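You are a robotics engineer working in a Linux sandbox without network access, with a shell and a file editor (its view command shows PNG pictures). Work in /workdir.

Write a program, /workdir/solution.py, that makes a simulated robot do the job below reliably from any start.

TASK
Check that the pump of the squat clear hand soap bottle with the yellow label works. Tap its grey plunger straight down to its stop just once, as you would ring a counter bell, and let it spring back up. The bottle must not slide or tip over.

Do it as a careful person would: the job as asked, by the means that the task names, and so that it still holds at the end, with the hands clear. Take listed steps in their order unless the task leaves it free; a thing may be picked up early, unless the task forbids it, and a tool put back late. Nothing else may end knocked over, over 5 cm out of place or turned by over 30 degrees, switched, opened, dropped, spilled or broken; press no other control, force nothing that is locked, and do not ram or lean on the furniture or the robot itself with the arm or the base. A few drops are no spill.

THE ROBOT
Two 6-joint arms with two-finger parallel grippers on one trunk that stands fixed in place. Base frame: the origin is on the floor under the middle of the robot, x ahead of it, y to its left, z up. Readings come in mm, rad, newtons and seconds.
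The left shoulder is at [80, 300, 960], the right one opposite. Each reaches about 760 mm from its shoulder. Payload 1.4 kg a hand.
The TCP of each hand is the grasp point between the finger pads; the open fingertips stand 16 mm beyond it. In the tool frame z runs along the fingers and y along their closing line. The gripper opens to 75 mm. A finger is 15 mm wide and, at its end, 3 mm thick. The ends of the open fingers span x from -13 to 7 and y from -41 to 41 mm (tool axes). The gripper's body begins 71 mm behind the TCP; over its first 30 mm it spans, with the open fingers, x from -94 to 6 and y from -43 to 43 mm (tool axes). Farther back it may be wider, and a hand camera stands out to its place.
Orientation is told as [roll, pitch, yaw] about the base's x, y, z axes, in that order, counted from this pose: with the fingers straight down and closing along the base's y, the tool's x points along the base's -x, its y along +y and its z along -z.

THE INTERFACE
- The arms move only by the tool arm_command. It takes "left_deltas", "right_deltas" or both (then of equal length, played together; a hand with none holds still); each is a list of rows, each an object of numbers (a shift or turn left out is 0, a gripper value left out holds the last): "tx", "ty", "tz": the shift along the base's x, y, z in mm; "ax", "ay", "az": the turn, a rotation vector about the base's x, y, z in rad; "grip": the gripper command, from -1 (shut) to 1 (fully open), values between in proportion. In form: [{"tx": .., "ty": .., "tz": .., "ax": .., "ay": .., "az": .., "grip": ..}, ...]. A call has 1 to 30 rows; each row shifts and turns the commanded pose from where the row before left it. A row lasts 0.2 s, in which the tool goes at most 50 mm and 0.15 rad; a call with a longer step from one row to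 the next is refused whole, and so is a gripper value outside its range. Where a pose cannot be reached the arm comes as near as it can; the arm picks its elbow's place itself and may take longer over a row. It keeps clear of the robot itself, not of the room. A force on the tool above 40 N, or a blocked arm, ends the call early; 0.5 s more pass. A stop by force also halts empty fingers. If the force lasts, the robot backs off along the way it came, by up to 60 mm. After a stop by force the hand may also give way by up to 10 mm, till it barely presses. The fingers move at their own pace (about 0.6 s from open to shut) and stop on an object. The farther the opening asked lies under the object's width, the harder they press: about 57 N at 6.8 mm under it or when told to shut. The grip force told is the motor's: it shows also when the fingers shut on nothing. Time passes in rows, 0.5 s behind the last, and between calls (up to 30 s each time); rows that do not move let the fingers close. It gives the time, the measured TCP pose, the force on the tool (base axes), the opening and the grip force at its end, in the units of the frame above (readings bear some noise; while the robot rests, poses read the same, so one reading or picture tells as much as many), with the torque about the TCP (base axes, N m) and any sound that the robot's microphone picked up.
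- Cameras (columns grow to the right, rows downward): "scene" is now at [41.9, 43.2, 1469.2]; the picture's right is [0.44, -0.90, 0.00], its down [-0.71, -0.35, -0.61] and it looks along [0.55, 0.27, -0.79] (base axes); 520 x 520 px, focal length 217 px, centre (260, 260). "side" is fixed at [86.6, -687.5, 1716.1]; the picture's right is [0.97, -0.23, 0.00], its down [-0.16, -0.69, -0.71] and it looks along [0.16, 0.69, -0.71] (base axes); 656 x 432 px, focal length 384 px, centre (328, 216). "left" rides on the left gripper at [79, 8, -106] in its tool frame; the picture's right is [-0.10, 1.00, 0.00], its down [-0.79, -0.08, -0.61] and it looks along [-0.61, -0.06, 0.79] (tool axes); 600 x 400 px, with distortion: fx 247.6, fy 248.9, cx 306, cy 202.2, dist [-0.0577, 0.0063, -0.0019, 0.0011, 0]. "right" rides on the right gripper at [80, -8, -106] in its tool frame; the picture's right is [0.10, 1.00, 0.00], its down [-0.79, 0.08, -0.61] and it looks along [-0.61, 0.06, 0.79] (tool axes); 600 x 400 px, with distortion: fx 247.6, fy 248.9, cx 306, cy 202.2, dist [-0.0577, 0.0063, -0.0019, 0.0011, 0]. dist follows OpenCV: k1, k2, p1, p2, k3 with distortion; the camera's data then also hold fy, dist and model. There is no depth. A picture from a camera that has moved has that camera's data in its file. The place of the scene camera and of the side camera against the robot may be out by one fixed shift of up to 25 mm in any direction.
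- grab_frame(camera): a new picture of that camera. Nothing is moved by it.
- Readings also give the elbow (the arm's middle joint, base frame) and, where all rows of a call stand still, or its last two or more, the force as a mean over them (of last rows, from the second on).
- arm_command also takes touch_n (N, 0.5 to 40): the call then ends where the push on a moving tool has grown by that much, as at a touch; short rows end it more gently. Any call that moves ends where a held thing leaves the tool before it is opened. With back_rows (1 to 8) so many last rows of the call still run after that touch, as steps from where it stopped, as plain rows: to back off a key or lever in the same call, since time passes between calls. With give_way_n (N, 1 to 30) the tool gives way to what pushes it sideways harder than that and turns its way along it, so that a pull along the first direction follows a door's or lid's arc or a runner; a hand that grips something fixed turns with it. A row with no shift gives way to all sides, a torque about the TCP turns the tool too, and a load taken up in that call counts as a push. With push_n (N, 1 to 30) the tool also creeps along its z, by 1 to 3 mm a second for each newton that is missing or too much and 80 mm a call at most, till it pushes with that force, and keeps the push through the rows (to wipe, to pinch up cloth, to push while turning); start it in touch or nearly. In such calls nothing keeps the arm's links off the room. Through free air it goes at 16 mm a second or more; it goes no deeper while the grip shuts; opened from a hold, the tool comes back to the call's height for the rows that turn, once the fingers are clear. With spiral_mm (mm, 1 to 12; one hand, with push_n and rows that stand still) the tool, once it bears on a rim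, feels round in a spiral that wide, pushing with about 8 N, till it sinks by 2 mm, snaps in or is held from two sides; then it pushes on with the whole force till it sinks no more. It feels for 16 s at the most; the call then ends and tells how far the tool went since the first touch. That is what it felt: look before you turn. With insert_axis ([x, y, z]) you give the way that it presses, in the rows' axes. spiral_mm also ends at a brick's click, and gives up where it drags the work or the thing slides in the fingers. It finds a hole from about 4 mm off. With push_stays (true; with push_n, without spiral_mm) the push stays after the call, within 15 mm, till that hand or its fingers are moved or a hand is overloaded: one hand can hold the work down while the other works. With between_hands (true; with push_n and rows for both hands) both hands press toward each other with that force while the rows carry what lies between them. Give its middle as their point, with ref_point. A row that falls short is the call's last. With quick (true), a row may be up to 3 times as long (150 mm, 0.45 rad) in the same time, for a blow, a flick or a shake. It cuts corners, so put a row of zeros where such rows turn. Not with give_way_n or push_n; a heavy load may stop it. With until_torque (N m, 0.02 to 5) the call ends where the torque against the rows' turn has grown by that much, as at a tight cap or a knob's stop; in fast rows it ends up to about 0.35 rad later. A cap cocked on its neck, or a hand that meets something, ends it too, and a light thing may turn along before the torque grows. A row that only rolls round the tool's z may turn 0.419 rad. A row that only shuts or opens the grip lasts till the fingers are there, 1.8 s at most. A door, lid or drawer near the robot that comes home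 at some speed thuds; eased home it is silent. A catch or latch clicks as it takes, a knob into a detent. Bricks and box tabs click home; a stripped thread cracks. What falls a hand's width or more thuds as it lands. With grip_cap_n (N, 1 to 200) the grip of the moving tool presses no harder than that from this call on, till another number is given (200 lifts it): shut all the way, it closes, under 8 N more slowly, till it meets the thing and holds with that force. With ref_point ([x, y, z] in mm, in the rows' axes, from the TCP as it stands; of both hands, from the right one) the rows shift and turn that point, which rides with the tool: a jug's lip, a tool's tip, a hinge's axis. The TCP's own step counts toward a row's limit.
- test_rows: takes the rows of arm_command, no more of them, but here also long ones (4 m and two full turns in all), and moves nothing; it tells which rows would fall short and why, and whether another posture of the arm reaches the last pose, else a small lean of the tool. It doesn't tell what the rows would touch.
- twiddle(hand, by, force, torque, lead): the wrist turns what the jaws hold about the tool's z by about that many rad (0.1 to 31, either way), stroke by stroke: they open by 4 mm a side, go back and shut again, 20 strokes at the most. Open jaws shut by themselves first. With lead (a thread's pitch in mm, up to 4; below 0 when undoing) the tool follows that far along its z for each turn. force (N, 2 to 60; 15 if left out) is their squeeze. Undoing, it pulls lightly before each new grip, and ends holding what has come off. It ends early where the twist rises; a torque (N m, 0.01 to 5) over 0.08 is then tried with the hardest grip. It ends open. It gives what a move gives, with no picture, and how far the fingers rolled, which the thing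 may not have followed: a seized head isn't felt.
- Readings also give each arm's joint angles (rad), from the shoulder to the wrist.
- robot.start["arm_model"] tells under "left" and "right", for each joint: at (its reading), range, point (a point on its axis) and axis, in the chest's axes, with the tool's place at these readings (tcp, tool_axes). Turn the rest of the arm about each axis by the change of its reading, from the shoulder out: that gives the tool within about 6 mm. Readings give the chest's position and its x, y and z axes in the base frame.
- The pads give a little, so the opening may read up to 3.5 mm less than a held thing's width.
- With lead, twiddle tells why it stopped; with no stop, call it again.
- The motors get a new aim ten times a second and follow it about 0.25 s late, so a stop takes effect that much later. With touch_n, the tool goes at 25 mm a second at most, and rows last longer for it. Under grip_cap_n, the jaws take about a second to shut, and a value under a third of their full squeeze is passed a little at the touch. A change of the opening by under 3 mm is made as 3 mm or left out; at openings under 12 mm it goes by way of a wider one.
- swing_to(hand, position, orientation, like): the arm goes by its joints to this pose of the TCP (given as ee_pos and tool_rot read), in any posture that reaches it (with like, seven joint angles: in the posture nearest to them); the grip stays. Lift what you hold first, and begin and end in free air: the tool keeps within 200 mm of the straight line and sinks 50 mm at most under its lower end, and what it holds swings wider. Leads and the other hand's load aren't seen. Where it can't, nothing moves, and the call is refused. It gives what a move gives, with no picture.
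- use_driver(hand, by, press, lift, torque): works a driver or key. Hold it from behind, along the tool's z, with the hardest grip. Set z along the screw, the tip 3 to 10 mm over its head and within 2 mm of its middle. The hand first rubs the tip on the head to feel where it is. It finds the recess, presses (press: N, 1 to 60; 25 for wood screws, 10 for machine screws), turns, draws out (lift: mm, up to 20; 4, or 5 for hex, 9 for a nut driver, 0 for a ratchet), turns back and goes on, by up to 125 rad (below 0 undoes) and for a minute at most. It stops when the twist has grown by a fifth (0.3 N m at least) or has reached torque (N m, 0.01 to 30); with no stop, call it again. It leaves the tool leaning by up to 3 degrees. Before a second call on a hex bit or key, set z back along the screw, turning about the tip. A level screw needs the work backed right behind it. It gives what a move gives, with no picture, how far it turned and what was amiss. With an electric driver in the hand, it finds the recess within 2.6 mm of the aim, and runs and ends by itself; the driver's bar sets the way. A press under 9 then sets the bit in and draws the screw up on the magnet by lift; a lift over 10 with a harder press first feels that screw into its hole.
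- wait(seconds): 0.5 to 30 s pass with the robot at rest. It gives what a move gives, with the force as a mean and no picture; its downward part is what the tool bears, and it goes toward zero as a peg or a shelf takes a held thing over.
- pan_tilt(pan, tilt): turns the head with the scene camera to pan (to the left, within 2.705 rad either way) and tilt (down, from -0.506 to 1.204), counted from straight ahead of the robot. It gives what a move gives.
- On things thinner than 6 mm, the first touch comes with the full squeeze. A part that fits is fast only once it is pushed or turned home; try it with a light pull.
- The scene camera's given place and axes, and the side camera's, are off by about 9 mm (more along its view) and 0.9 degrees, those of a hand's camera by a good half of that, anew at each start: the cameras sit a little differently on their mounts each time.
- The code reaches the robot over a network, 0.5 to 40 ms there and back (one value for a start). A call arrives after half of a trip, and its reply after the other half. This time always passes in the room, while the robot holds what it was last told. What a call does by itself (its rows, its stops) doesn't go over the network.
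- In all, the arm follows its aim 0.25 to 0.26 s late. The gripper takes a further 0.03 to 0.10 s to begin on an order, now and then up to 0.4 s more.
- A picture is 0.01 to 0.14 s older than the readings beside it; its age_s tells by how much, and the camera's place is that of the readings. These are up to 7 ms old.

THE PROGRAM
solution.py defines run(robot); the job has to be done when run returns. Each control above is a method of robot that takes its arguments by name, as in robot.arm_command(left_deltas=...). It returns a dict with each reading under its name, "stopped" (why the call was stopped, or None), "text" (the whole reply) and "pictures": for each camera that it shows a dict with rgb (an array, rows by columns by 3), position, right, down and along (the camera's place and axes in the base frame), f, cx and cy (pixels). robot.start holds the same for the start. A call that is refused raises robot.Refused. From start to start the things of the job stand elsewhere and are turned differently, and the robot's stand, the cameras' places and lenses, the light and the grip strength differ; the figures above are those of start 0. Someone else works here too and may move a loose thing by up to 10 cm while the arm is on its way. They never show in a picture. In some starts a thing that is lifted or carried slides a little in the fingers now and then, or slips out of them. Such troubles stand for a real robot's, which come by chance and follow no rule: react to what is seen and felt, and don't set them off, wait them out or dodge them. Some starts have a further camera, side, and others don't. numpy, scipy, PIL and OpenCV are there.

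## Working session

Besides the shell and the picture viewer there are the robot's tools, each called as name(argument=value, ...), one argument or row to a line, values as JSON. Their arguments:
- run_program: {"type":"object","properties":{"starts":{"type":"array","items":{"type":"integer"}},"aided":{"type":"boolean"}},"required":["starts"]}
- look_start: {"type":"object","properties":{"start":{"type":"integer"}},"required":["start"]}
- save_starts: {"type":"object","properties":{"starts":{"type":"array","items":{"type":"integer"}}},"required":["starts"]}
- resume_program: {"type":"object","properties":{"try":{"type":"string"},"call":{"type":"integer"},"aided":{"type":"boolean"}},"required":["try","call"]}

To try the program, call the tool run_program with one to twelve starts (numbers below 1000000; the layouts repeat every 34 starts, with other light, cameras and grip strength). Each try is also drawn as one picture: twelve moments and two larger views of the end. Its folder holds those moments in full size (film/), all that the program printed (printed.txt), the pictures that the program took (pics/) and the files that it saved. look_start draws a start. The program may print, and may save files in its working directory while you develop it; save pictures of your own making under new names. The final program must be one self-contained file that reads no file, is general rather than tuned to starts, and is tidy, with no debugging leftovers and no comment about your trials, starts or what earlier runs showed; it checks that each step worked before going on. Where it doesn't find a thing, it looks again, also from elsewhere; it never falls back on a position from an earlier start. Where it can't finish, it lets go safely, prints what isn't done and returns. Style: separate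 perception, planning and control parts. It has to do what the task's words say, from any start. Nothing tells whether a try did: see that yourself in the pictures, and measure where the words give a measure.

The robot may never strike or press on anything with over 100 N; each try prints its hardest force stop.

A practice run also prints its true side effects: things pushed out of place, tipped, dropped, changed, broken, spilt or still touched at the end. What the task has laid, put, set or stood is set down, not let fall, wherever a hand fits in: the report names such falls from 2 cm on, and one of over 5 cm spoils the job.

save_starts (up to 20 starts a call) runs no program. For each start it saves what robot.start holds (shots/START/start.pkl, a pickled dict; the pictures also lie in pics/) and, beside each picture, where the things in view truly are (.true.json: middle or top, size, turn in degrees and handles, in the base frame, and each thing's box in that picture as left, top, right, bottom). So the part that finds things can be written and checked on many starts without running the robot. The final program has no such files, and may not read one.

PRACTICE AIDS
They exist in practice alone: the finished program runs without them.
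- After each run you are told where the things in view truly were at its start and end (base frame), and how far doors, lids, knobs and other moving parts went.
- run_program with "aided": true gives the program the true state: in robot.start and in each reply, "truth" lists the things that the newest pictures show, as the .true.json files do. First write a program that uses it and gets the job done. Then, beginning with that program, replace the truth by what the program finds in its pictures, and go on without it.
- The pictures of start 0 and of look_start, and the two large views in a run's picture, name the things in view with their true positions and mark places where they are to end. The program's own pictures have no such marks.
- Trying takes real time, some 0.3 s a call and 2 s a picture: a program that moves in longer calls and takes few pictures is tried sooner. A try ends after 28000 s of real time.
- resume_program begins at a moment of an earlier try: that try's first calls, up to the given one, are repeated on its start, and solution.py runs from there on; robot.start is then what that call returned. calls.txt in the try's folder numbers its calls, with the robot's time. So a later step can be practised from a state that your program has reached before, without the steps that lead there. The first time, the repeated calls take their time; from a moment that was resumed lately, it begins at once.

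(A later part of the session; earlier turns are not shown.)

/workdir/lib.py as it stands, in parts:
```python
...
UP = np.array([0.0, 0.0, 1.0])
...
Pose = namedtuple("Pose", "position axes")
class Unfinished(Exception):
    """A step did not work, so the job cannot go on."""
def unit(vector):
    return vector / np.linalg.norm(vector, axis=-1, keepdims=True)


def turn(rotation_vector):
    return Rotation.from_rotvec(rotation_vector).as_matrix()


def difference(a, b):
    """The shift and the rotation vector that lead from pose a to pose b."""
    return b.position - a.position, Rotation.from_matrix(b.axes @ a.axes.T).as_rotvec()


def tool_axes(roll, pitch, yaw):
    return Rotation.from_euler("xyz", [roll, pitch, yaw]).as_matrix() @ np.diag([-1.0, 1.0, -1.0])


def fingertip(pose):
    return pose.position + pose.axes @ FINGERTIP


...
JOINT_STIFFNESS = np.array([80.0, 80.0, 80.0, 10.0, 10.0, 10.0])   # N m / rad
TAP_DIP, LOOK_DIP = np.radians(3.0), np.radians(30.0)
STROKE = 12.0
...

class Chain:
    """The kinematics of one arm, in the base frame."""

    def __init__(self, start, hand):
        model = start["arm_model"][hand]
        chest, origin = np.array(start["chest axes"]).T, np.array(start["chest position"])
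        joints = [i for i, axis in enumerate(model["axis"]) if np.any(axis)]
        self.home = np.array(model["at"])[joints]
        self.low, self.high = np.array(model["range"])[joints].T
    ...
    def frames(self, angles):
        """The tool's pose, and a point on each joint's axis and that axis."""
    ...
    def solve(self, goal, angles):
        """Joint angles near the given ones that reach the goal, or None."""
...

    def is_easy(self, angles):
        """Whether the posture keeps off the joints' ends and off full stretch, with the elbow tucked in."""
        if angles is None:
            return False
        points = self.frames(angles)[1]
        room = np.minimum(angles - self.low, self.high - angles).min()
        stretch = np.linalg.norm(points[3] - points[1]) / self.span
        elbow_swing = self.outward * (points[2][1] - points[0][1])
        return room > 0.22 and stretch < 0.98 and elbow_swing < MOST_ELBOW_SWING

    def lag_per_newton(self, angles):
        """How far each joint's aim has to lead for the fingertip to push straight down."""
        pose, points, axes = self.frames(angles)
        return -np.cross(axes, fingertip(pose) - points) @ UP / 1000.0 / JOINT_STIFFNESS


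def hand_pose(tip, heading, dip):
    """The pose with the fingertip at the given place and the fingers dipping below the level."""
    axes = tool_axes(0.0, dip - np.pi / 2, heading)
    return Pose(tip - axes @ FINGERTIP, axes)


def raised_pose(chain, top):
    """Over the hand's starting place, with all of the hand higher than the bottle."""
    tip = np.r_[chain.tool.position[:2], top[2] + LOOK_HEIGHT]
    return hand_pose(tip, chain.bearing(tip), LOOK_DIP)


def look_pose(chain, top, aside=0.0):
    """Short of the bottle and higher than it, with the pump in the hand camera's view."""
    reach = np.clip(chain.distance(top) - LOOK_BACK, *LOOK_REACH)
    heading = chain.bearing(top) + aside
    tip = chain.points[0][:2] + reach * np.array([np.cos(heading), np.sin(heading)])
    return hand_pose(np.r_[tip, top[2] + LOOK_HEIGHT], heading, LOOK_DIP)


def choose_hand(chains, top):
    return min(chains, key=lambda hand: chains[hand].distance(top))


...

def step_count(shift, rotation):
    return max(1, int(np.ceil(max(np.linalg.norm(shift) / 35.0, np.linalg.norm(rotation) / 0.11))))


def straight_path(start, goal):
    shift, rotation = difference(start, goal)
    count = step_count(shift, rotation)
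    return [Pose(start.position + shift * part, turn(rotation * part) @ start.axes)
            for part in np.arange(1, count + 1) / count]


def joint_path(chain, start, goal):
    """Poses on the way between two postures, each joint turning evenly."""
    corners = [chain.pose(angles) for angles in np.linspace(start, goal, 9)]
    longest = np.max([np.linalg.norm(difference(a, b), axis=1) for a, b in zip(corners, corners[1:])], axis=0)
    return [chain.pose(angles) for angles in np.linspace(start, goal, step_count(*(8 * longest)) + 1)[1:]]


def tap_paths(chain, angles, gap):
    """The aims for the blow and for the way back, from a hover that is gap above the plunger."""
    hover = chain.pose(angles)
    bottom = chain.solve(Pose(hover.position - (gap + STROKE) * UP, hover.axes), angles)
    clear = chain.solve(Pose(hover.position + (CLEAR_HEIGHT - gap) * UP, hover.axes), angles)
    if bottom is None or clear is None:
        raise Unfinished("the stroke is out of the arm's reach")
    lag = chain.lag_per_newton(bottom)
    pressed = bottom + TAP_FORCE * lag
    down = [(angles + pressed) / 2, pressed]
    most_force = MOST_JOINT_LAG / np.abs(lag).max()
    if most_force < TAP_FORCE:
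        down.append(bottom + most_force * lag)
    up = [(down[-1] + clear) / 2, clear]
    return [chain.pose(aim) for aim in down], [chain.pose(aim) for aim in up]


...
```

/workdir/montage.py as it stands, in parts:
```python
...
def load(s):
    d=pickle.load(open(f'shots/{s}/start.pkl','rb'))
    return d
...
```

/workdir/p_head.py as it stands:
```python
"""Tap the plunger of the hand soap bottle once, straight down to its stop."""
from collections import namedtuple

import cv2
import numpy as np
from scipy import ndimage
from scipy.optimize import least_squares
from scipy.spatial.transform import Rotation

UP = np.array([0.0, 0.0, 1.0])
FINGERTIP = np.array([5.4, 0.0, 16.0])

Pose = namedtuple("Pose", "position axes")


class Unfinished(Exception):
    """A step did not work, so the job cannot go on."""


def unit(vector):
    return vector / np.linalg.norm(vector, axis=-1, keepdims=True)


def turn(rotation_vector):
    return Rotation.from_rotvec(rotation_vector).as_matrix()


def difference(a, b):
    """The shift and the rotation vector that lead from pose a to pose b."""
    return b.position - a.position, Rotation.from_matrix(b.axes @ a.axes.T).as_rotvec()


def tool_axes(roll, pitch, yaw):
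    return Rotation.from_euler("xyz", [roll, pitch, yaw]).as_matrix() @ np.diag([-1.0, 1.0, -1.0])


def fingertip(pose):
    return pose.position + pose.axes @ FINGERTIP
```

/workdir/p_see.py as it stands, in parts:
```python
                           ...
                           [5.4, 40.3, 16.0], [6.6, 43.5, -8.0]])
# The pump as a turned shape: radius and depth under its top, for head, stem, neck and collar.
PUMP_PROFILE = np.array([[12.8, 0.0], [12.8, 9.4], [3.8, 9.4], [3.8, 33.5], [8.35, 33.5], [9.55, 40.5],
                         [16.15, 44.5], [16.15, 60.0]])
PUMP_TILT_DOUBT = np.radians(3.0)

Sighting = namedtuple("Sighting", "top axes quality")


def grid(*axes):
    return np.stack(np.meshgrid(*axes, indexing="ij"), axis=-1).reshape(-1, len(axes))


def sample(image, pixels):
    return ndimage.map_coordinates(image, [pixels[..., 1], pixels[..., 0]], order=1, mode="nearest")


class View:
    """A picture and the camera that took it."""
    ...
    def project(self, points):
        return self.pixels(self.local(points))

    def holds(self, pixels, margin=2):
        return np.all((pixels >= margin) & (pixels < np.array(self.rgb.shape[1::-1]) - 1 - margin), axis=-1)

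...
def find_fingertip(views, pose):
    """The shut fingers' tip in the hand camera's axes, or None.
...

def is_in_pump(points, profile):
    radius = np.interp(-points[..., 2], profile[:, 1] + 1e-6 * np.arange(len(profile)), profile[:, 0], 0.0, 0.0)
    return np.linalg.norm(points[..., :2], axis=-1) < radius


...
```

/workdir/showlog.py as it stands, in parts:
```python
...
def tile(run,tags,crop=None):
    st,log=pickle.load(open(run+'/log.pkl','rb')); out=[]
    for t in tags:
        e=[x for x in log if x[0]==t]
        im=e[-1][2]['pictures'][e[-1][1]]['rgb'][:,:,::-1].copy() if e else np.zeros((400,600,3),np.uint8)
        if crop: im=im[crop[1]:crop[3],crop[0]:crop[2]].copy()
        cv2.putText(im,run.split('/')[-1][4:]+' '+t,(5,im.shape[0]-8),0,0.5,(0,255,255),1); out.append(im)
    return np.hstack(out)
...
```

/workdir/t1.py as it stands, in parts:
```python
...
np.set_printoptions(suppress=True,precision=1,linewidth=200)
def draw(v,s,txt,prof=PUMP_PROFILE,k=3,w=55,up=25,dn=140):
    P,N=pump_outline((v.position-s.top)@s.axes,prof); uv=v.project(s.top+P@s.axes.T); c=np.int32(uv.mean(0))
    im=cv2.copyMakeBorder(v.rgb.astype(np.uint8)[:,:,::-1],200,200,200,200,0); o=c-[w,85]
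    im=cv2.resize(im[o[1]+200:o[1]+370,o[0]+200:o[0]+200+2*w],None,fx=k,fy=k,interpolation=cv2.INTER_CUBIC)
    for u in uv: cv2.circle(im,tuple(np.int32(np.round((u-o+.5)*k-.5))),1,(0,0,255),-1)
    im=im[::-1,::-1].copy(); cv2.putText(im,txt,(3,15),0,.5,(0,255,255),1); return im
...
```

```bash
cd /workdir; for i in 3 4 5; do echo "--- e$i"; cat e$i.py | cut -c1-260; done; for r in 003_start1 004_start1 005_start1 006_start1; do echo "--- $r"; head -c 1500 runs/$r/printed.txt; done; cat runs/007_start1/calls.txt | tail -12
```

```text
--- e3
def run(robot):
    np.set_printoptions(suppress=True,precision=2,linewidth=200)
    st=robot.start
    top=np.array(thing(st,'pump')['handles'][0])
    a=Arm(robot,'left'); k=Kin(st,'left')
    sh=np.array([60,300.])
    d=top[:2]-sh; hd=np.arctan2(d[1],d[0]); u=np.array([np.cos(hd),np.sin(hd),0])
    a.go([a.p[0],a.p[1],1150],toolR(0,np.radians(30)))
    R=toolR(hd,np.radians(8))
    a.go(top-u*120+[0,0,50],R)
    a.go(top-u*10+[0,0,45],grip=-1)
    a.go(top-u*10+[0,0,25])
    q0=k.ik(a.p,a.R,k.q(a.last,'left')); p0=a.p.copy()
    prof=[5,10,15,15,7,0,-2]
    poses=[(a.p,a.R)]+[k.fk(loaded(k,q0,F))[:2] for F in prof]
    r=a.send(path_rows(poses),quick=True)
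    print(r['text'])
    print(r['truth'])
--- e4
def run(robot):
    np.set_printoptions(suppress=True,precision=2,linewidth=200)
    st=robot.start
    top=np.array(thing(st,'pump')['handles'][0])
    a=Arm(robot,'left'); k=Kin(st,'left')
    sh=np.array([60,300.])
    d=top[:2]-sh; hd=np.arctan2(d[1],d[0]); u=np.array([np.cos(hd),np.sin(hd),0])
    a.go([a.p[0],a.p[1],1150],toolR(0,np.radians(30)))
    R=toolR(hd,np.radians(8))
    a.go(top-u*120+[0,0,50],R)
    a.go(top-u*10+[0,0,45],grip=-1)
    a.go(top-u*10+[0,0,25])
    q0=k.ik(a.p,a.R,k.q(a.last,'left')); p0=a.p.copy()
    for down,up in [([12],[0]),([7,14],[6,-2]),([8,16],[7,-2]),([9,18],[8,-2]),([10,20],[9,-2])]:
        print('---',down)
        for prof in (down,up):
            poses=[(a.p,a.R)]+[k.fk(loaded(k,q0,F))[:2] for F in prof]
            r=a.send(path_rows(poses),quick=True)
            pm,Rm=pose(r,'left'); tip=pm+Rm@[7,0,12]-top
            print('    tip',np.array([tip@u,np.cross(u,tip)[2],tip[2]]),[x for x in r if 'sound' in x or 'reach' in x],thing(r,'bottle')['tilt'])
            if r['stopped']: a.p,a.R=pose(r,'left'); break
        a.go(p0,R)
--- e5
def run(robot):
    np.set_printoptions(suppress=True,precision=2,linewidth=200)
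    st=robot.start
    top=np.array(thing(st,'pump')['handles'][0])
    a=Arm(robot,'left'); k=Kin(st,'left')
    sh=np.array([60,300.])
    d=top[:2]-sh; hd=np.arctan2(d[1],d[0]); r_=np.linalg.norm(d)
    psi=np.radians(-75 if r_<600 else -55)
    hd=hd+psi-np.arcsin(178*np.sin(psi)/r_)
    u=np.array([np.cos(hd),np.sin(hd),0])
    a.go([a.p[0],a.p[1],1200],toolR(0,np.radians(20)))
    R=toolR(hd,np.radians(5))
    a.go(top-u*30+[0,0,130],R,grip=-1)
    a.go(top-u*10+[0,0,45])
    a.go(top-u*8+[0,0,25])
    robot.grab_frame(camera='left')
    q0=k.ik(a.p,a.R,k.q(a.last,'left')); p0=a.p.copy()
    for F in [3,6,9,11,13,15,17,19,21,24,27]:
        p,Rr,_,_=k.fk(loaded(k,q0,F))
        r=a.go(p,Rr)
        pm,Rm=pose(r,'left'); tip=pm+Rm@[7,0,12]-top
        print('   F',F,'tip',np.array([tip@u,np.cross(u,tip)[2],tip[2]]),'dq',loaded(k,q0,F)-k.q(r,'left'),[x for x in r if 'sound' in x or 'reach' in x])
        if r['stopped']: a.p,a.R=pose(r,'left'); break
        if F==15: robot.grab_frame(camera='left')
    a.go(p0+[0,0,20],R)
--- 003_start1
left t 2.4 cmd [ 306.1  298.7 1150. ] err [-0.9 -0.2  2.5] rot [ 0.   0.4 -0.2] F [0.0, 1.9, 0.4] q [0.01, -0.677, 0.0, 1.869, 0.909, 1.578, 0.003] None [(-0.0, [[499.0, 85.0, 1084.0]])]
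left t 3.9 cmd [ 391.2  137.8 1134. ] err [0.6 2.3 4.1] rot [-0.6 -0.2  0.7] F [0.0, 1.2, 2.5] q [0.45, -0.536, 0.0, 2.243, -0.003, 1.578, 0.009] None [(-0.0, [[499.0, 85.0, 1084.0]])]
[{'name': 'grey hand soap pump', 'centre': [500.0, 87.0, 1074.0], 'handles': [[499.0, 85.0, 1084.0]], 'moves': 'slides', 'axis': [0.0, 0.0, -1.0], 'now': -0.0, 'shut_open': [0.0, 12.0]}, {'name': 'hand soap bottle', 'centre': [499.0, 85.0, 980.0], 'size': [82.0, 42.0, 141.0], 'yaw': 165.0, 'tilt': 0, 'foot_top_z': [910.0, 1051.0]}, {'name': 'odds drawer', 'centre': [507.0, 174.0, 748.0], 'handles': [[294.0, 174.0, 768.0]], 'moves': 'slides', 'axis': [-1.0, 0.0, 0.0], 'now': 0.0, 'shut_open': [0.0, 400.0]}, {'name': 'utensil drawer', 'centre': [507.0, -373.0, 748.0], 'handles': [[294.0, -373.0, 768.0]], 'moves': 'slides', 'axis': [-1.0, 0.0, 0.0], 'now': 0.0, 'shut_open': [0.0, 400.0]}]
right t 5.9 cmd [ 237.7 -462.5 1120. ] err [-0.5  0.6  0.3] rot [-0.1  0.4 -0.2] F [2.0, 0.8, -0.7] q [-1.054, -0.328, 0.0, 1.614, 1.4, 0.916, -0.895] None [(-0.0, [[499.0, 85.0, 1084.0]])]
right t 8.6 cmd [ 333.6  -60.1 1104. ] err [-3.  -4.2 -4.3] rot [-0.3  0.4 -0.1] F [0.2, -2.3, -0.6] q [0.716, -0.29, 0.0, 1.852, 0.628, 1.567, 0.0] None [(-0.0, [[499.0, 85.0, 1084.0]])]
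right t 9.8 cmd [ 416.3   12.5 1104. ] err [-2.6 -2.8 ---- 004_start1
left t 2.4 cmd [ 306.1  298.7 1150. ] err [-0.9 -0.2  2.5] rot [ 0.   0.4 -0.2] F [0.0, 1.9, 0.4] q [0.01, -0.677, 0.0, 1.869, 0.909, 1.578, 0.003] None [(-0.0, [[499.0, 85.0, 1084.0]])]
left t 3.9 cmd [ 391.2  137.8 1134. ] err [0.1 1.6 3.8] rot [-0.2 -0.1  0.3] F [-0.7, 1.5, 1.8] q [0.452, -0.536, 0.0, 2.241, 0.002, 1.573, 0.003] None [(-0.0, [[499.0, 85.0, 1084.0]])]
left t 5.0 cmd [ 490.    89.4 1129. ] err [-2.6  2.4 -1. ] rot [0.1 0.3 0.2] F [-4.7, 3.0, -3.2] q [0.454, -0.105, 0.0, 1.981, -0.161, 1.573, 0.0] None [(-0.0, [[499.0, 85.0, 1084.0]])]
left t 5.8 cmd [ 490.    89.4 1109. ] err [-1.8  0.6  6.9] rot [-0.2 -0.4  0.1] F [2.0, -0.6, 2.9] q [0.457, -0.098, 0.0, 2.033, -0.234, 1.574, 0.0] None [(-0.0, [[499.0, 85.0, 1084.0]])]
left t 7.7 cmd [ 492.5   88.2 1131.7] err [ -0.4   0.2 -14.3] rot [0.9 1.7 0.2] F [1.2, -0.6, -0.5] q [0.457, -0.087, 0.0, 2.047, -0.29, 1.576, 0.0] None [(-0.0, [[499.0, 85.0, 1084.0]])]
clock: 7.7
left_ee_pos: [492.1, 88.4, 1117.4]
left_tool_rot: [0.007, -1.47, -0.459]
left_ft_force: [1.2, -0.6, -0.5]
left_moment: [-0.02, 0.13, -0.01]
left_opening: 0.0
left_grasp_force: 40.6
left_joint angles: [0.457, -0.087, 0.0, 2.047, -0.29, 1.576, 0.0]
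left_elbow: [57.2, 301.0, 1223.1]
right_ee_pos: [237.8, -462.4, 1034.5]
right_tool_rot: [-0.005, -0.003, -0.004]
right_ft_force: [0.5, -0.5, 0.2]
right_moment: [0.02, -0.02, 0.02]
right_opening: 75.0
right_grasp_force: 0.1
right_joint angles: [-0.63, 0.024, 0.0, 1.583, 1.527, 1.574, -0.628]
right_elbow: [8--- 005_start1
left t 2.4 cmd [ 306.1  298.7 1150. ] err [-0.9 -0.2  2.5] rot [ 0.   0.4 -0.2] F [0.0, 1.9, 0.4] q [0.01, -0.677, 0.0, 1.869, 0.909, 1.578, 0.003] None [(-0.0, [[499.0, 85.0, 1084.0]])]
left t 3.9 cmd [ 391.2  137.8 1134. ] err [0.6 2.3 4.1] rot [-0.6 -0.2  0.7] F [0.0, 1.2, 2.5] q [0.45, -0.536, 0.0, 2.243, -0.003, 1.578, 0.009] None [(-0.0, [[499.0, 85.0, 1084.0]])]
left t 5.0 cmd [ 490.    89.4 1129. ] err [-2.   4.1 -0.9] rot [-0.1  0.2  0.5] F [-4.4, 2.5, -3.0] q [0.45, -0.106, 0.0, 1.983, -0.162, 1.573, 0.003] None [(-0.0, [[499.0, 85.0, 1084.0]])]
left t 5.8 cmd [ 490.    89.4 1109. ] err [-1.1  1.1  6.7] rot [-0.4 -0.4  0.2] F [1.2, -1.0, 4.0] q [0.456, -0.096, 0.0, 2.035, -0.236, 1.574, 0.003] None [(-0.0, [[499.0, 85.0, 1084.0]])]
--- [12]
left t 7.0 cmd [451.  108.5 983.8] err [ 36.9 -18.3 121.6] rot [-10.8 -21.5   0.3] F [-0.3, -0.2, 1.4] q [0.457, -0.089, 0.0, 2.047, -0.232, 1.574, 0.005] stopped in row 1 (left hand): the arm was blocked (hand on something outside); the commanded pose is now the measured one [(-0.0, [[499.0, 85.0, 1084.0]])]
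    tip [-1.49 -0.21 12.62] [] 0
left t 7.8 cmd [ 490.    89.4 1109. ] err [-2.1  1.5 -3.9] rot [0.3 1.2 0.1] F [-0.6, 0.6, 0.3] q [0.454, -0.089, 0.0, 2.044, -0.222, 1.569, 0.005] None [(0.0, [[499.0, 85.0, 1084.0]])]
--- [7, 14]
left t 9.2 cmd [440.8 113.5 965.6] err [ 52.6 -25.4 144.9] rot [-13.4 -26.6   0.1] F [-0.4, -0.1, 2.7] q [0.454, -0.075, 0.0, 2.039, -0.265, 1.571, 0.005] stopped in row 2 (left hand): the arm was --- 006_start1
left t 2.8 cmd [ 306.1  298.7 1200. ] err [-0.2  0.1  0.5] rot [0.1 0.1 0. ] F [0.1, -0.5, 0.6]  [(-0.0, [[499.0, 85.0, 1084.0]])]
left t 5.9 cmd [ 494.   114.6 1214. ] err [1.2 3.2 0.6] rot [0.1 0.  0.6] F [-7.2, -1.0, -5.7]  [(-0.0, [[499.0, 85.0, 1084.0]])]
left t 7.0 cmd [ 497.3   94.9 1129. ] err [ 3.3  2.1 -3.5] rot [-0.1  0.7 -0.2] F [5.5, 0.5, 2.7]  [(-0.0, [[499.0, 85.0, 1084.0]])]
left t 7.8 cmd [ 497.7   92.9 1109. ] err [ 1.6  1.3 -2.6] rot [-0.   0.6 -0.2] F [6.4, -0.4, 1.7]  [(-0.0, [[499.0, 85.0, 1084.0]])]
left t 8.6 cmd [ 497.7   93.8 1091.9] err [0.9 1.1 6.8] rot [-0.5 -1.5 -0.3] F [4.2, 1.7, 3.0]  [(-0.0, [[499.0, 85.0, 1084.0]])]
   F 3 tip [1.43 1.03 6.57] dq [ 0.01  0.    0.01  0.02  0.01 -0.01] []
left t 9.3 cmd [ 496.9   94.9 1074.8] err [ 1.5  0.1 20.5] rot [-1.  -4.1 -0.7] F [-2.0, 1.0, 4.9]  [(2.5, [[499.0, 85.0, 1081.0]])]
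   F 6 tip [1.24 0.79 3.08] dq [ 0.    0.02  0.02  0.04  0.02 -0.01] []
left t 10.0 cmd [ 495.3   96.1 1057.8] err [ 3.6 -0.8 33.4] rot [-1.6 -7.3 -1.1] F [1.2, 0.6, 7.3]  [(6.1, [[499.0, 85.0, 1078.0]])]
   F 9 tip [ 0.98  1.32 -1.07] dq [ 0.    0.03  0.02  0.08  0.03 -0.01] []
left t 11.0 cmd [ 493.7   96.9 1046.6] err [ 5.2 -1.  42.5] rot [-2.  -9.1 -1.5] F [2.4, 0.1, 8.2]  [(7.7, [[499.0, 85.0, 1076.0]])]
   F 11 tip [ 0.35  1.36 -3.22] dq [ 0.01  0.04  0.03  0.09  0.04 -0.  ] []
left t 11.7 cmd [ 491.7   97.9 1035.5] err [ 7.4 -2.1 50.5] rot [ -2.2 -11.2  -1.9] F [-0.9, -0.8, 7.5]  [(10.1, [[499.0, 85.0, 1074.0]])]
   F 13 t15 10.3 s arm_command
16 10.3 s test_rows
17 11.1 s arm_command
18 11.1 s test_rows
19 11.8 s arm_command
20 11.8 s test_rows
21 12.6 s arm_command
22 12.6 s grab_frame
23 13.6 s arm_command
24 13.6 s grab_frame
25 14.6 s arm_command
26 14.6 s grab_frame
```

```bash
cd /workdir; python3 - <<'E'
s=open('p_see.py').read()
a=s.index('# The pump as a turned'); b=s.index('def grid(')
s=s[:a]+'''# The pump as a turned shape: radius and depth under its top, for head, stem, neck and collar.
PUMP_PROFILE = np.array([[12.0, 0.0], [12.0, 8.8], [3.5, 8.8], [3.5, 31.3], [7.8, 31.3], [8.9, 37.9],
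                         [15.1, 41.6], [15.1, 56.1]])
STROKE = 12.0
CAMERA_TILT_DOUBT = np.radians(4.0)
LEAST_PUMP_QUALITY = 0.5

# top: the middle of the plunger's top when it is up; sunk: how far the plunger is down.
Sighting = namedtuple("Sighting", "top axes sunk quality")


'''+s[b:]
a=s.index('def is_in_pump')
s=s[:a]+'''def pump_profile(sunk):
    return PUMP_PROFILE + [0.0, sunk] * (np.arange(len(PUMP_PROFILE)) < 3)[:, None]


def pump_outline(eye, sunk):
    """Points of the pump's outline and their outward normals, seen from eye, in the pump's own axes."""
    profile = pump_profile(sunk)
    towards, distance = np.arctan2(eye[1], eye[0]), np.linalg.norm(eye[:2])
    marks = [(radius, depth, angle, 0, 1, 0) for radius, depth in profile
             for angle in np.linspace(0, 2 * np.pi, int(4 * radius), endpoint=False)]
    for (r0, d0), (r1, d1) in zip(profile, profile[1:]):
        count = int((d1 - d0) / 1.5)
        slope = (r1 - r0) / max(d1 - d0, 1e-6)
        cosine = (r0 - slope * (d0 + eye[2])) / distance
        if count and abs(cosine) < 1:
            marks += [(r0 + (r1 - r0) * part, d0 + (d1 - d0) * part, side * np.arccos(cosine), slope, 0, -1)
                      for part in (np.arange(count) + 0.5) / count for side in (1, -1)]
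    radius, depth, angle, out, around, up = np.array(marks).T[..., None]
    radial = np.c_[np.cos(towards + angle), np.sin(towards + angle), 0 * angle]
    points = radius * radial - depth * UP
    rays = unit(points - eye)
    normals = unit(np.cross(out * radial + around * np.cross(UP, radial) + up * UP, rays))
    points, rays, normals = np.r_[points, points], np.r_[rays, rays], np.r_[normals, -normals]
    passing = (points + 0.3 * normals)[:, None] + np.arange(-30, 30, 0.5)[:, None] * rays[:, None]
    solid = np.interp(-passing[..., 2], profile[:, 1] + 1e-6 * np.arange(len(profile)), profile[:, 0], 0.0, 0.0)
    free = np.all(np.linalg.norm(passing[..., :2], axis=-1) >= solid, axis=1)
    return points[free], normals[free]


def pump_walls(eye, sunk):
    """Points inside the smooth upright walls that face eye, in the pump's own axes."""
    profile = pump_profile(sunk)
    front = unit(eye * [1, 1, 0])
    return np.array([np.sqrt(r * r - y * y) * front + y * np.cross(UP, front) - depth * UP
                     for (r, d0), (_, d1) in zip(profile[::2], profile[1::2])
                     for depth in np.arange(d0 + 3, d1 - 2.5) for y in np.arange(2 - r, r - 2)])


def edge_maps(tones):
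    """Per pixel: the edge's strength (0 to 1) times the cosine and the sine of twice its angle, and its level part."""
    gx, gy = (cv2.Sobel(tones, cv2.CV_32F, *order, scale=1 / 8) for order in ((1, 0), (0, 1)))
    xx, yy, xy = (np.sum(a * b, axis=2) for a, b in ((gx, gx), (gy, gy), (gx, gy)))
    return np.dstack([xx - yy, 2 * xy, yy]) / (xx + yy + 0.025 ** 2)[..., None]


def pump_templates(eye, sunk):
    """For each sideways lean: weights for the edge maps on a 1 mm grid, and the top's place in them.

    They ask for edges along the outline and for no level edges on the smooth walls.
    """
    outline, normals = pump_outline(eye, sunk)
    walls = pump_walls(eye, sunk)

    def flat(points, lean):
        rays = points - eye
        seen = eye + rays * (eye[0] / np.linalg.norm(rays[:, :2], axis=1, keepdims=True))
        return np.c_[seen[:, 1] + lean * seen[:, 2], -seen[:, 2]]

    for lean in CAMERA_TILT_DOUBT * np.arange(-2, 3):
        x, y = unit(flat(outline + 0.1 * normals, lean) - flat(outline, lean)).T
        weights = np.r_[np.c_[x * x - y * y, 2 * x * y, 0 * x] / len(outline),
                        np.tile([0, 0, -0.5 / len(walls)], (len(walls), 1))]
        spots = np.round(flat(np.r_[outline, walls], lean)).astype(int)
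        top = 2 - np.minimum(spots.min(axis=0), 0)
        template = np.zeros((*(spots.max(axis=0) + top + 3)[::-1], 3), np.float32)
        np.add.at(template, tuple((spots + top).T[::-1]), weights)
        yield lean, cv2.GaussianBlur(template, (0, 0), 0.6), top


def pump_candidates(view, expected, radius, height_doubt, sunk):
    """Likely places of the pump, best first, from the picture unrolled at a range of distances."""
    offset = expected - view.position
    middle, bearing = max(np.linalg.norm(offset[:2]), 80.0), np.arctan2(offset[1], offset[0])
    found = []
    for distance in np.exp(np.arange(np.log(max(middle - radius, 80.0)), np.log(middle + radius), 0.05)):
        half = int(min(radius, distance)) + 25
        angles = bearing - np.arange(-half, half + 1) / distance
        heights = expected[2] + np.arange(height_doubt + 15, -height_doubt - 90, -1.0)
        wall = np.stack(np.broadcast_arrays(view.position[0] + distance * np.cos(angles),
                                            view.position[1] + distance * np.sin(angles), heights[:, None]), axis=-1)
        pixels = view.project(wall).astype(np.float32)
        tones = view.tones(max(0.8, 0.6 * view.focal[0] / distance))
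        edges = edge_maps(cv2.remap(tones, pixels, None, cv2.INTER_LINEAR))
        edges[~view.holds(pixels, 4)] = (0.0, 0.0, 0.1)
        for lean, template, (left, above) in pump_templates(np.array([distance, 0.0, -offset[2]]), sunk):
            _, score, _, (column, row) = cv2.minMaxLoc(cv2.matchTemplate(edges, template, cv2.TM_CCORR))
            top = wall[row + above, column + left]
            found.append(Sighting(top, turn(lean * unit((top - view.position) * [1, 1, 0])), sunk, score))
    return sorted(found, key=lambda sighting: -sighting.quality)


def nearest_edges(tones, pixels, across, reach):
    """How far each pixel lies from the likeliest edge along its line; NaN where there is none."""
    steps = np.arange(-reach - 1, reach + 1.1, 0.25)
    lines = pixels[:, None] + steps[:, None] * across[:, None]
    values = np.stack([sample(tones[..., i], lines) for i in range(3)], axis=-1)
    slopes = np.linalg.norm(values[:, 4:] - values[:, :-4], axis=-1)
    slope, steps = slopes[:, 1:-1], steps[3:-3]
    peaks = (slope > slopes[:, 2:]) & (slope >= slopes[:, :-2]) & (slope > 0.02)
    merit = peaks * np.sqrt(slope) * np.exp(-(steps / reach) ** 2)
    return np.where(peaks.any(axis=1), steps[merit.argmax(axis=1)], np.nan)


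def fit_pump(view, tones, guess, stroke_doubt):
    """Draws the pump's outline onto the picture's edges.

    The quality is the share of the outline that lies on an edge, less for edges across the smooth walls.
    """
    state = np.r_[guess.top, Rotation.from_matrix(guess.axes).as_rotvec()[:2], guess.sunk]
    prior = np.r_[0.0, 0.0, guess.sunk]
    doubt = np.r_[CAMERA_TILT_DOUBT, CAMERA_TILT_DOUBT, stroke_doubt]

    def place(points, x):
        return view.project(x[:3] + points @ turn([x[3], x[4], 0.0]).T)

    for reach in (4.0, 3.0, 2.0, 2.0):
        eye, sunk = (view.position - state[:3]) @ turn([*state[3:5], 0.0]), state[5]
        if np.linalg.norm(eye[:2]) < 50 or abs(sunk - STROKE / 2) > STROKE:
            return guess._replace(quality=0.0)
        points, normals = pump_outline(eye, sunk)
        pixels = place(points, state)
        across = unit(place(points + 0.1 * normals, state) - pixels)
        gaps = nearest_edges(tones, pixels, across, reach)
        shown = view.holds(pixels, 3)
        used = shown & np.isfinite(gaps)
        if used.mean() < 0.3:
            return guess._replace(quality=0.0)
        points, pixels, across, gaps = points[used], pixels[used], across[used], gaps[used]
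        on_head = (-points[:, 2:] < pump_profile(sunk)[2, 1] + 0.1)

        def misses(x):
            moved = place(points - on_head * (x[5] - sunk) * UP, x)
            return np.r_[np.sum((moved - pixels) * across, axis=1) - gaps, 0.5 * (x[3:] - prior) / doubt]

        fit = least_squares(misses, state, loss="cauchy", f_scale=0.6, x_scale=[1, 1, 1, 0.02, 0.02, 1], max_nfev=15)
        state = fit.x
    walls = pump_walls(eye, sunk)
    upper, lower = place(walls + 0.5 * UP, state), place(walls - 0.5 * UP, state)
    rough = (np.abs(sample(tones[..., 0], upper) - sample(tones[..., 0], lower)) > 0.05) & view.holds(lower)
    on_edge = np.sum(np.abs(fit.fun[:-3]) < 0.6) / max(shown.sum(), 0.8 * len(shown))
    return Sighting(state[:3], turn([*state[3:5], 0.0]), state[5], on_edge - 0.5 * rough.mean())


def find_pump(view, expected, radius, height_doubt, strokes=(0.0,)):
    """The best sighting of the pump near the expected place in a hand camera's view, or None."""
    tones = view.tones(0.7)
    stroke_doubt = 0.02 if len(strokes) == 1 else 3.0
    fits = [fit_pump(view, tones, guess, stroke_doubt)
            for sunk in strokes for guess in pump_candidates(view, expected, radius, height_doubt, sunk)[:6]]
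    best = max(fits, key=lambda sighting: sighting.quality)
    return best if best.quality >= LEAST_PUMP_QUALITY else None
'''
open('p_see.py','w').write(s)
E
sed -i '/^STROKE = 12.0$/d' p_plan.py
cat p_head.py p_see.py p_plan.py p_ctrl.py > lib.py
sed -i 's/def draw(v,s,txt,prof=PUMP_PROFILE,/def draw(v,s,txt,/; s/pump_outline((v.position-s.top)@s.axes,prof)/pump_outline((v.position-s.top)@s.axes,s.sunk)/' t1.py
cat > t4.py <<'E'
from t1 import *
lib.LEAST_PUMP_QUALITY=-1
def pose(rd,h): return Pose(np.array(rd[h+'_ee_pos']),tool_axes(*rd[h+'_tool_rot']))
out=[]; keep=[]
for s in range(1,10):
    st,log=pickle.load(open(f'runs/007_start{s}/log.pkl','rb')); top=np.array([t for t in st['truth'] if 'pump' in t['name']][0]['handles'][0])
    L={t:(View(r['pictures'][h]),pose(rd,h),r) for t,h,r,rd in log}; h=log[0][1]
    tip=find_fingertip([View(st['pictures'][h]),L['travel'][0],L['open'][0]],L['open'][1]); line=f'{s}'
    for tag in('look','clear','hover','after','bottom'):
        v,p,r=L[tag]; t=v.position+v.axes@tip; fw=unit(p.axes[:,2]*[1,1,0]); B=np.array([fw,np.cross(UP,fw),UP])
        f=find_pump(v,top,130 if tag=='look' else 35,30,(0,6,12) if tag in('bottom','after') else (0,))
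        line+=f' | {tag[0]} q{f.quality:.2f} '+(f's{f.sunk:.1f}' if tag in('bottom','after') else '')+(str(B@f.axes.T@(t-f.top)) if tag=='bottom' else str(np.round(B@(f.top-t+fingertip(p)-top))))
    v=L['look'][0]; side=np.cross(UP,unit(top-v.position))
    print(line,'neg',[round(float(find_pump(L[k][0],top+d*side,35,30).quality),2) for k in('look','hover') for d in(-90,90)])
E
time python3 t4.py
```

```text
1 | l q0.76 [ 1. -7. 11.] | c q0.63 [-3. -1.  4.] | h q0.59 [-3. -0.  4.] | a q0.62 s0.7[-5. -1.  5.] | b q0.54 s12.3[  5.6   0.7 -10. ] neg [0.22, 0.34, 0.37, 0.41]
2 | l q0.84 [ 1. -7. -9.] | c q0.69 [ 9. -2. -6.] | h q0.72 [ 7. -1. -6.] | a q0.78 s-1.0[11. -1. -5.] | b q0.77 s11.4[ -8.6  -2.  -11.5] neg [0.4, 0.32, 0.55, 0.21]
3 | l q0.71 [-3. -5.  6.] | c q0.60 [-0. -3.  2.] | h q0.73 [ 0. -2.  2.] | a q0.69 s0.6[ 0. -1.  3.] | b q0.62 s11.7[  0.2   2.6 -10.8] neg [0.23, 0.37, 0.29, 0.41]
4 | l q0.83 [ 2. -2. 10.] | c q0.47 [ 2. -1.  7.] | h q0.67 [-4.  0.  5.] | a q0.69 s0.7[-4.  1.  7.] | b q0.70 s12.6[  6.6  -1.2 -10.6] neg [0.38, 0.37, 0.21, 0.44]
5 | l q0.79 [ 1. -1.  9.] | c q0.73 [-4.  1.  7.] | h q0.63 [-6. -2.  6.] | a q0.75 s0.1[-6. -1.  8.] | b q0.62 s11.7[  6.2   1.8 -10.9] neg [0.33, 0.27, 0.48, 0.28]
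6 | l q0.64 [ 1.  0. -2.] | c q0.30 [ 18. -12.  28.] | h q0.62 [ 3. -0.  0.] | a q0.65 s0.3[ 3. -0. -1.] | b q0.59 s-0.1[-1.4 -0.   2.1] neg [0.36, 0.4, 0.25, 0.43]
7 | l q0.77 [ 3. -9. 21.] | c q0.69 [-11.   2.  11.] | h q0.68 [-11.   2.  13.] | a q0.58 s0.7[-12.   2.  11.] | b q0.78 s12.2[ 13.5  -2.5 -10.7] neg [0.4, 0.48, 0.33, 0.38]
8 | l q0.81 [ -1.  -1. -15.] | c q0.67 [20.  7. -9.] | h q0.71 [17.  6. -9.] | a q0.64 s-0.5[21.  6. -9.] | b q0.30 s-2.3[ 35.   -0.6 -94.7] neg [0.4, 0.29, 0.37, 0.25]
9 | l q0.76 [-2.  5.  3.] | c q0.60 [ 9.  7. -0.] | h q0.70 [ 7.  5. -1.] | a q0.74 s0.7[6. 5. 0.] | b q0.68 s12.2[ -6.1  -5.3 -10.7] neg [0.44, 0.38, 0.35, 0.28]/workdir/lib.py:21: RuntimeWarning: invalid value encountered in divide
  return vector / np.linalg.norm(vector, axis=-1, keepdims=True)

real	1m51.164s
user	1m49.839s
sys	0m0.754s
```

```bash
cd /workdir; python3 - <<'E'
s=open('p_head.py').read()
s=s.replace("return vector / np.linalg.norm(vector, axis=-1, keepdims=True)","return vector / (np.linalg.norm(vector, axis=-1, keepdims=True) + 1e-12)")
open('p_head.py','w').write(s)
s=open('p_plan.py').read()
a=s.index('TAP_DIP, LOOK_DIP'); b=s.index('class Chain')
s=s[:a]+'''TAP_DIPS, LOOK_DIP = np.radians([9.0, 3.0]), np.radians(30.0)
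TAP_FORCE = 15.0
MOST_JOINT_LAG = 0.225
MOST_OUTWARD_SWING = 45.0
LOOK_BACK, LOOK_HEIGHT, LOOK_REACH = 60.0, 55.0, (260.0, 560.0)
# Places of the fingertip: how far beyond the plunger's middle and how far above it.
STAND_OFF, HOVER, BOTTOM, CLEAR = (-25.0, 25.0), (1.0, 10.0), (1.0, -STROKE), (0.0, 28.0)

Approach = namedtuple("Approach", "hand heading dip")


'''+s[b:]
a=s.index('    def is_easy'); b=s.index('    def lag_per_newton')
s=s[:a]+'''    def is_easy(self, angles):
        """Whether the posture keeps off the joints' ends and full stretch, with elbow and wrist tucked in."""
        if angles is None:
            return False
        points = self.frames(angles)[1]
        room = np.minimum(angles - self.low, self.high - angles).min()
        stretch = np.linalg.norm(points[3] - points[1]) / self.span
        swing = np.max(self.outward * (points[2:, 1] - points[0, 1]))
        return room > 0.22 and stretch < 0.98 and swing < MOST_OUTWARD_SWING

'''+s[b:]
a=s.index('def choose_hand'); b=s.index('def step_count')
s=s[:a]+'''def approach_pose(approach, top, place):
    beyond, above = place
    tip = top + [beyond * np.cos(approach.heading), beyond * np.sin(approach.heading), above]
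    return hand_pose(tip, approach.heading, approach.dip)


def can_follow(chain, approach, top, other_hand):
    """Whether the arm gets from its look to the bottom of the stroke in easy postures, clear of the other hand."""
    path = straight_path(look_pose(chain, top), approach_pose(approach, top, STAND_OFF))
    angles = chain.home
    for pose in path + [approach_pose(approach, top, place) for place in (CLEAR, BOTTOM)]:
        angles = chain.solve(pose, angles)
        if not chain.is_easy(angles):
            return False
        if np.linalg.norm((chain.frames(angles)[1][3:] - other_hand)[:, :2], axis=1).min() < 190.0:
            return False
    return True


def choose_approach(chains, hands, top, present_hand=None):
    """The hand and its heading and dip for the tap, or None if the plunger is out of reach.

    The hand stays nearly level, with the wrist bent sideways: that shortens the lever on the wrist's soft
    pitch joint. The nearer arm, with its forearm on the side of the robot's middle, comes first.
    """
    options = []
    for hand, chain in chains.items():
        for dip in TAP_DIPS:
            angles = chain.home
            for bend in np.radians(np.arange(-60, 61, 4)):
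                approach = Approach(hand, chain.bearing(top) + chain.outward * bend, dip)
                bottom = chain.solve(approach_pose(approach, top, BOTTOM), angles)
                if chain.is_easy(bottom):
                    angles = bottom
                    softness = max(np.abs(chain.lag_per_newton(bottom)).max() * TAP_FORCE / MOST_JOINT_LAG, 0.8)
                    cost = (softness + 0.3 * (bend < 0) + 0.1 * (dip < TAP_DIPS[0])
                            + chain.distance(top) / 1000.0 - 0.3 * (hand == present_hand))
                    options.append((cost, approach))
    for _, approach in sorted(options):
        other_hand = next(place for hand, place in hands.items() if hand != approach.hand)
        if can_follow(chains[approach.hand], approach, top, other_hand):
            return approach
    return None


'''+s[b:]
a=s.index('def tap_paths')
s=s[:a]+'''def tap_paths(chain, angles, top):
    """The aims for the blow, for a further push and for the way back, from a hover over the plunger's top.

    The soft joints push only as their aims lead them, so the aims run ahead by the lag that the force needs.
    Where that lag would count as a blocked arm, it is held for a moment only.
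    """
    hover = chain.pose(angles)
    gap = fingertip(hover)[2] - top[2]
    bottom, clear = (chain.solve(Pose(hover.position + (above - gap) * UP, hover.axes), angles)
                     for _, above in (BOTTOM, CLEAR))
    if bottom is None or clear is None:
        raise Unfinished("the stroke is out of the arm's reach")
    lag = chain.lag_per_newton(bottom)
    lasting_force = MOST_JOINT_LAG / np.abs(lag).max()

    def push(force):
        return [bottom + force * lag] + [bottom + lasting_force * lag] * int(force > lasting_force)

    blow = push(TAP_FORCE)
    paths = [0.6 * angles + 0.4 * blow[0]] + blow, push(TAP_FORCE + 6.0), [clear]
    return [[chain.pose(aim) for aim in path] for path in paths]
'''
open('p_plan.py','w').write(s)
E
cat p_head.py p_see.py p_plan.py p_ctrl.py > lib.py
cat > plancheck.py <<'E'
import pickle,json,time,numpy as np
from lib import *
np.set_printoptions(suppress=True,precision=0,linewidth=200)
def chk(st,top):
    t0=time.time(); ch={h:Chain(st,h) for h in('left','right')}; ap=choose_approach(ch,{h:c.tool.position for h,c in ch.items()},top)
    if ap is None: print(top,'NONE'); return
    c=ch[ap.hand]; q=c.solve(approach_pose(ap,top,HOVER),c.home); P=tap_paths(c,q,top); d=difference(P[0][-1],P[2][0])
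    print(top[:2],ap.hand[0],round(c.distance(top)),'hd',round(np.degrees(ap.heading)),round(np.degrees(ap.dip)),np.degrees(q),'lag %.1f'%(c.lag_per_newton(q)*1000).max(),'up %.0f %.2f'%tuple(np.linalg.norm(d,axis=1)),'%.1fs'%(time.time()-t0))
for s in (0,1,2,6,8,9,14,18):
    st=pickle.load(open(f'shots/{s}/start.pkl','rb')); t=json.load(open(f'shots/{s}/pics/000_scene.true.json'))
    chk(st,np.array([x for x in t['things'] if 'pump' in x['name']][0]['handles'][0]))
st=pickle.load(open(f'shots/1/start.pkl','rb'))
for x,y in [(340,0),(340,100),(340,200),(400,100),(420,190),(400,300),(500,380),(600,300),(680,0),(700,0),(720,0),(745,0),(720,100),(750,200),(400,-200),(350,-150),(450,-260)]: chk(st,np.array([x,y,1084.]))
E
python3 plancheck.py
```

```text
[378. 192.] r 586 hd 113 9 [ 41.  42.  50.  25.  20. -26.] lag 11.8 up 147 0.37 0.3s
[499.  85.] l 489 hd 26 9 [ 45.  15.  91.  10. 159.  25.] lag 12.1 up 129 0.35 0.1s
[499. -18.] r 522 hd -23 9 [ 51.  25.  76.  19. 162.  29.] lag 11.0 up 133 0.35 0.1s
[645.  20.] l 649 hd 22 3 [ 40.  50.  47.  -0. 152.   6.] lag 15.8 up 166 0.41 0.4s
[465. -96.] r 453 hd -25 9 [ 48.   8.  99.  12. 161.  27.] lag 11.5 up 122 0.34 0.1s
[ 541. -160.] r 501 hd -36 9 [ 35.  17.  88.  10. 159.  24.] lag 12.3 up 132 0.36 0.3s
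[615.  -9.] r 627 hd -28 3 [ 43.  51.  44.   5. 161.   9.] lag 12.9 up 153 0.38 0.2s
[506. 165.] l 466 hd 35 9 [ 37.  10.  97.  11. 160.  26.] lag 11.7 up 125 0.34 0.2s
[ 340.    0. 1084.] NONE
[340. 100.] r 488 hd 3 9 [ 74.  15.  91.  10. 159.  25.] lag 12.1 up 129 0.35 0.2s
[340. 200.] r 573 hd 117 9 [ 44.  38.  57.  23.  20. -26.] lag 11.7 up 144 0.36 0.2s
[400. 100.] r 525 hd -2 9 [ 67.  23.  82.  11. 158.  23.] lag 12.7 up 137 0.36 0.1s
[420. 190.] r 608 hd 106 9 [ 39.  44.  48.  20.  25. -20.] lag 13.6 up 157 0.39 0.2s
[400. 300.] l 340 hd 12 9 [ 12. -40. 139.   1. 113.   4.] lag 23.1 up 127 0.32 0.5s
[500. 380.] l 447 hd 62 9 [ 11.   7. 100.  12. 161.  28.] lag 11.3 up 121 0.33 1.1s
[600. 300.] l 540 hd 56 9 [ 18.  30.  70.  20. 161.  28.] lag 11.3 up 137 0.35 1.0s
[680.   0.] r 689 hd 2 9 [ 33.  48.  45.   8. 121.   5.] lag 22.0 up 166 0.37 0.8s
[700.   0.] r 707 hd 1 3 [ 33.  51.  46.  -3. 122.   2.] lag 22.7 up 169 0.37 1.0s
[720.   0.] l 725 hd -12 3 [ 28.  52.  44.  -3. 106.   1.] lag 24.7 up 172 0.36 1.3s
[ 745.    0. 1084.] NONE
[720. 100.] l 690 hd 15 3 [ 27.  50.  47.  -3. 132.   3.] lag 20.7 up 167 0.38 1.1s
[750. 200.] l 697 hd 20 3 [ 17.  50.  48.  -4. 127.   2.] lag 21.8 up 167 0.37 1.3s
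[ 400. -200.] l 605 hd -4 9 [ 71.  43.  50.  19. 156.  20.] lag 13.6 up 156 0.39 0.1s
[ 350. -150.] l 535 hd -1 9 [ 75.  29.  72.  20. 162.  28.] lag 11.2 up 136 0.35 0.2s
[ 450. -260.] r 392 hd -42 9 [ 30.  -7. 114.  11. 161.  27.] lag 11.7 up 114 0.33 0.5s
```

```bash
cd /workdir; python3 - <<'E'
s=open('p_plan.py').read()
s=s.replace("np.radians([9.0, 3.0]), np.radians(30.0)","np.radians([8.0, 3.0]), np.radians(35.0)")
s=s.replace("LOOK_BACK, LOOK_HEIGHT, LOOK_REACH = 60.0, 55.0, (260.0, 560.0)","LOOK_BACK, LOOK_HEIGHT, LOOK_REACH = 85.0, 55.0, 540.0")
a=s.index('def look_pose'); b=s.index('def approach_pose')
s=s[:a]+'''def look_pose(chain, approach, top):
    """Short of the bottle and higher than it, turned halfway to the approach, with the pump in the camera's view."""
    heading = (chain.bearing(top) + approach.heading) / 2
    back = max(LOOK_BACK, chain.distance(top) - LOOK_REACH)
    return hand_pose(top + [-back * np.cos(heading), -back * np.sin(heading), LOOK_HEIGHT], heading, LOOK_DIP)


'''+s[b:]
a=s.index('def can_follow'); b=s.index('def choose_approach')
s=s[:a]+'''def can_follow(chain, approach, top, other_hand):
    """Whether the arm gets to its look and on through the stroke in easy postures, clear of the other hand."""
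    look = look_pose(chain, approach, top)
    angles, looking = (chain.solve(pose, chain.home) for pose in (raised_pose(chain, top), look))
    if angles is None or looking is None:
        return False
    stand_off, *stroke = (approach_pose(approach, top, place) for place in (STAND_OFF, CLEAR, BOTTOM))
    for pose in joint_path(chain, angles, looking) + straight_path(look, stand_off) + stroke:
        angles = chain.solve(pose, angles)
        if not chain.is_easy(angles):
            return False
        if np.linalg.norm((chain.frames(angles)[1][3:] - other_hand)[:, :2], axis=1).min() < 190.0:
            return False
    return True


'''+s[b:]
s=s.replace("""    paths = [0.6 * angles + 0.4 * blow[0]] + blow, push(TAP_FORCE + 6.0), [clear]
""","""    paths = [0.6 * angles + 0.4 * blow[0]] + blow, push(TAP_FORCE + 6.0), [0.3 * blow[-1] + 0.7 * clear, clear]
""")
s=s.replace("""        swing = np.max(self.outward * (points[2:, 1] - points[0, 1]))
""","""        swing = np.max(self.outward * (points[2:, 1] - points[0, 1]))
""")
open('p_plan.py','w').write(s)
E
cat p_head.py p_see.py p_plan.py p_ctrl.py > lib.py
cat > planmap.py <<'E'
import pickle,json,time,sys,numpy as np
from lib import *
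st=pickle.load(open(f'shots/{sys.argv[1]}/start.pkl','rb'));ch={h:Chain(st,h) for h in('left','right')}
for h,c in ch.items(): print(h,c.is_easy(c.solve(raised_pose(c,np.array([0,0,1084.])),c.home)))
ys=range(300,-301,-75); print('    ',''.join('%10d'%y for y in ys))
for x in (340,380,420,480,560,620,660,700,740):
    line='%4d'%x
    for y in ys:
        top=np.array([x,y,1084.]); ap=choose_approach(ch,{h:c.tool.position for h,c in ch.items()},top)
        if ap is None: line+='         -'; continue
        c=ch[ap.hand]; q=c.solve(approach_pose(ap,top,HOVER),c.home)
        line+=' %s%+4d/%2d%s'%(ap.hand[0],np.degrees(c.outward*(ap.heading-c.bearing(top))),np.abs(c.lag_per_newton(q)*1000).max(),'f' if ap.dip<0.1 else ' ')
    print(line,flush=True)
E
time python3 planmap.py 1
```

```text
left True
right False
            300       225       150        75         0       -75      -150      -225      -300
 340 l  +4/24  l -20/19  l -39/12  l -43/12  l -48/12  l +52/11  l +56/11  l +48/14  l +20/22 
 380 l  +8/23  l  +0/24  l -44/12  l -43/13  l +48/12  l +52/12  l +56/11  l +36/18  l +20/22 
 420 l +44/12  l  +3/24  l -44/13  l +48/12  l +52/11  l +52/12  l +56/11  l +24/21  l +15/23 
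 480 l +48/12  l +48/12  l +48/13  l +52/12  l +52/12  l +56/11  l +32/19  l +19/22          -
 560 l +52/12  l +52/12  l +52/12  l +56/11  l +56/11  l +24/21  l +20/22  l +11/24f         -
 620 l +56/11  l +56/11  l +56/11  l +44/16  l +24/21  l +20/22  l +16/24f         -         -
 660 l +44/16  l +40/17  l +32/19  l +24/21  l +20/22  l +12/24          -         -         -
 700 l +24/21  l +24/21  l +20/22  l +20/22  l +12/24          -         -         -         -
 740 l +20/22  l +20/22  l +20/22  l +20/23f         -         -         -         -         -
real	1m7.865s
user	1m7.557s
sys	0m0.091s
```

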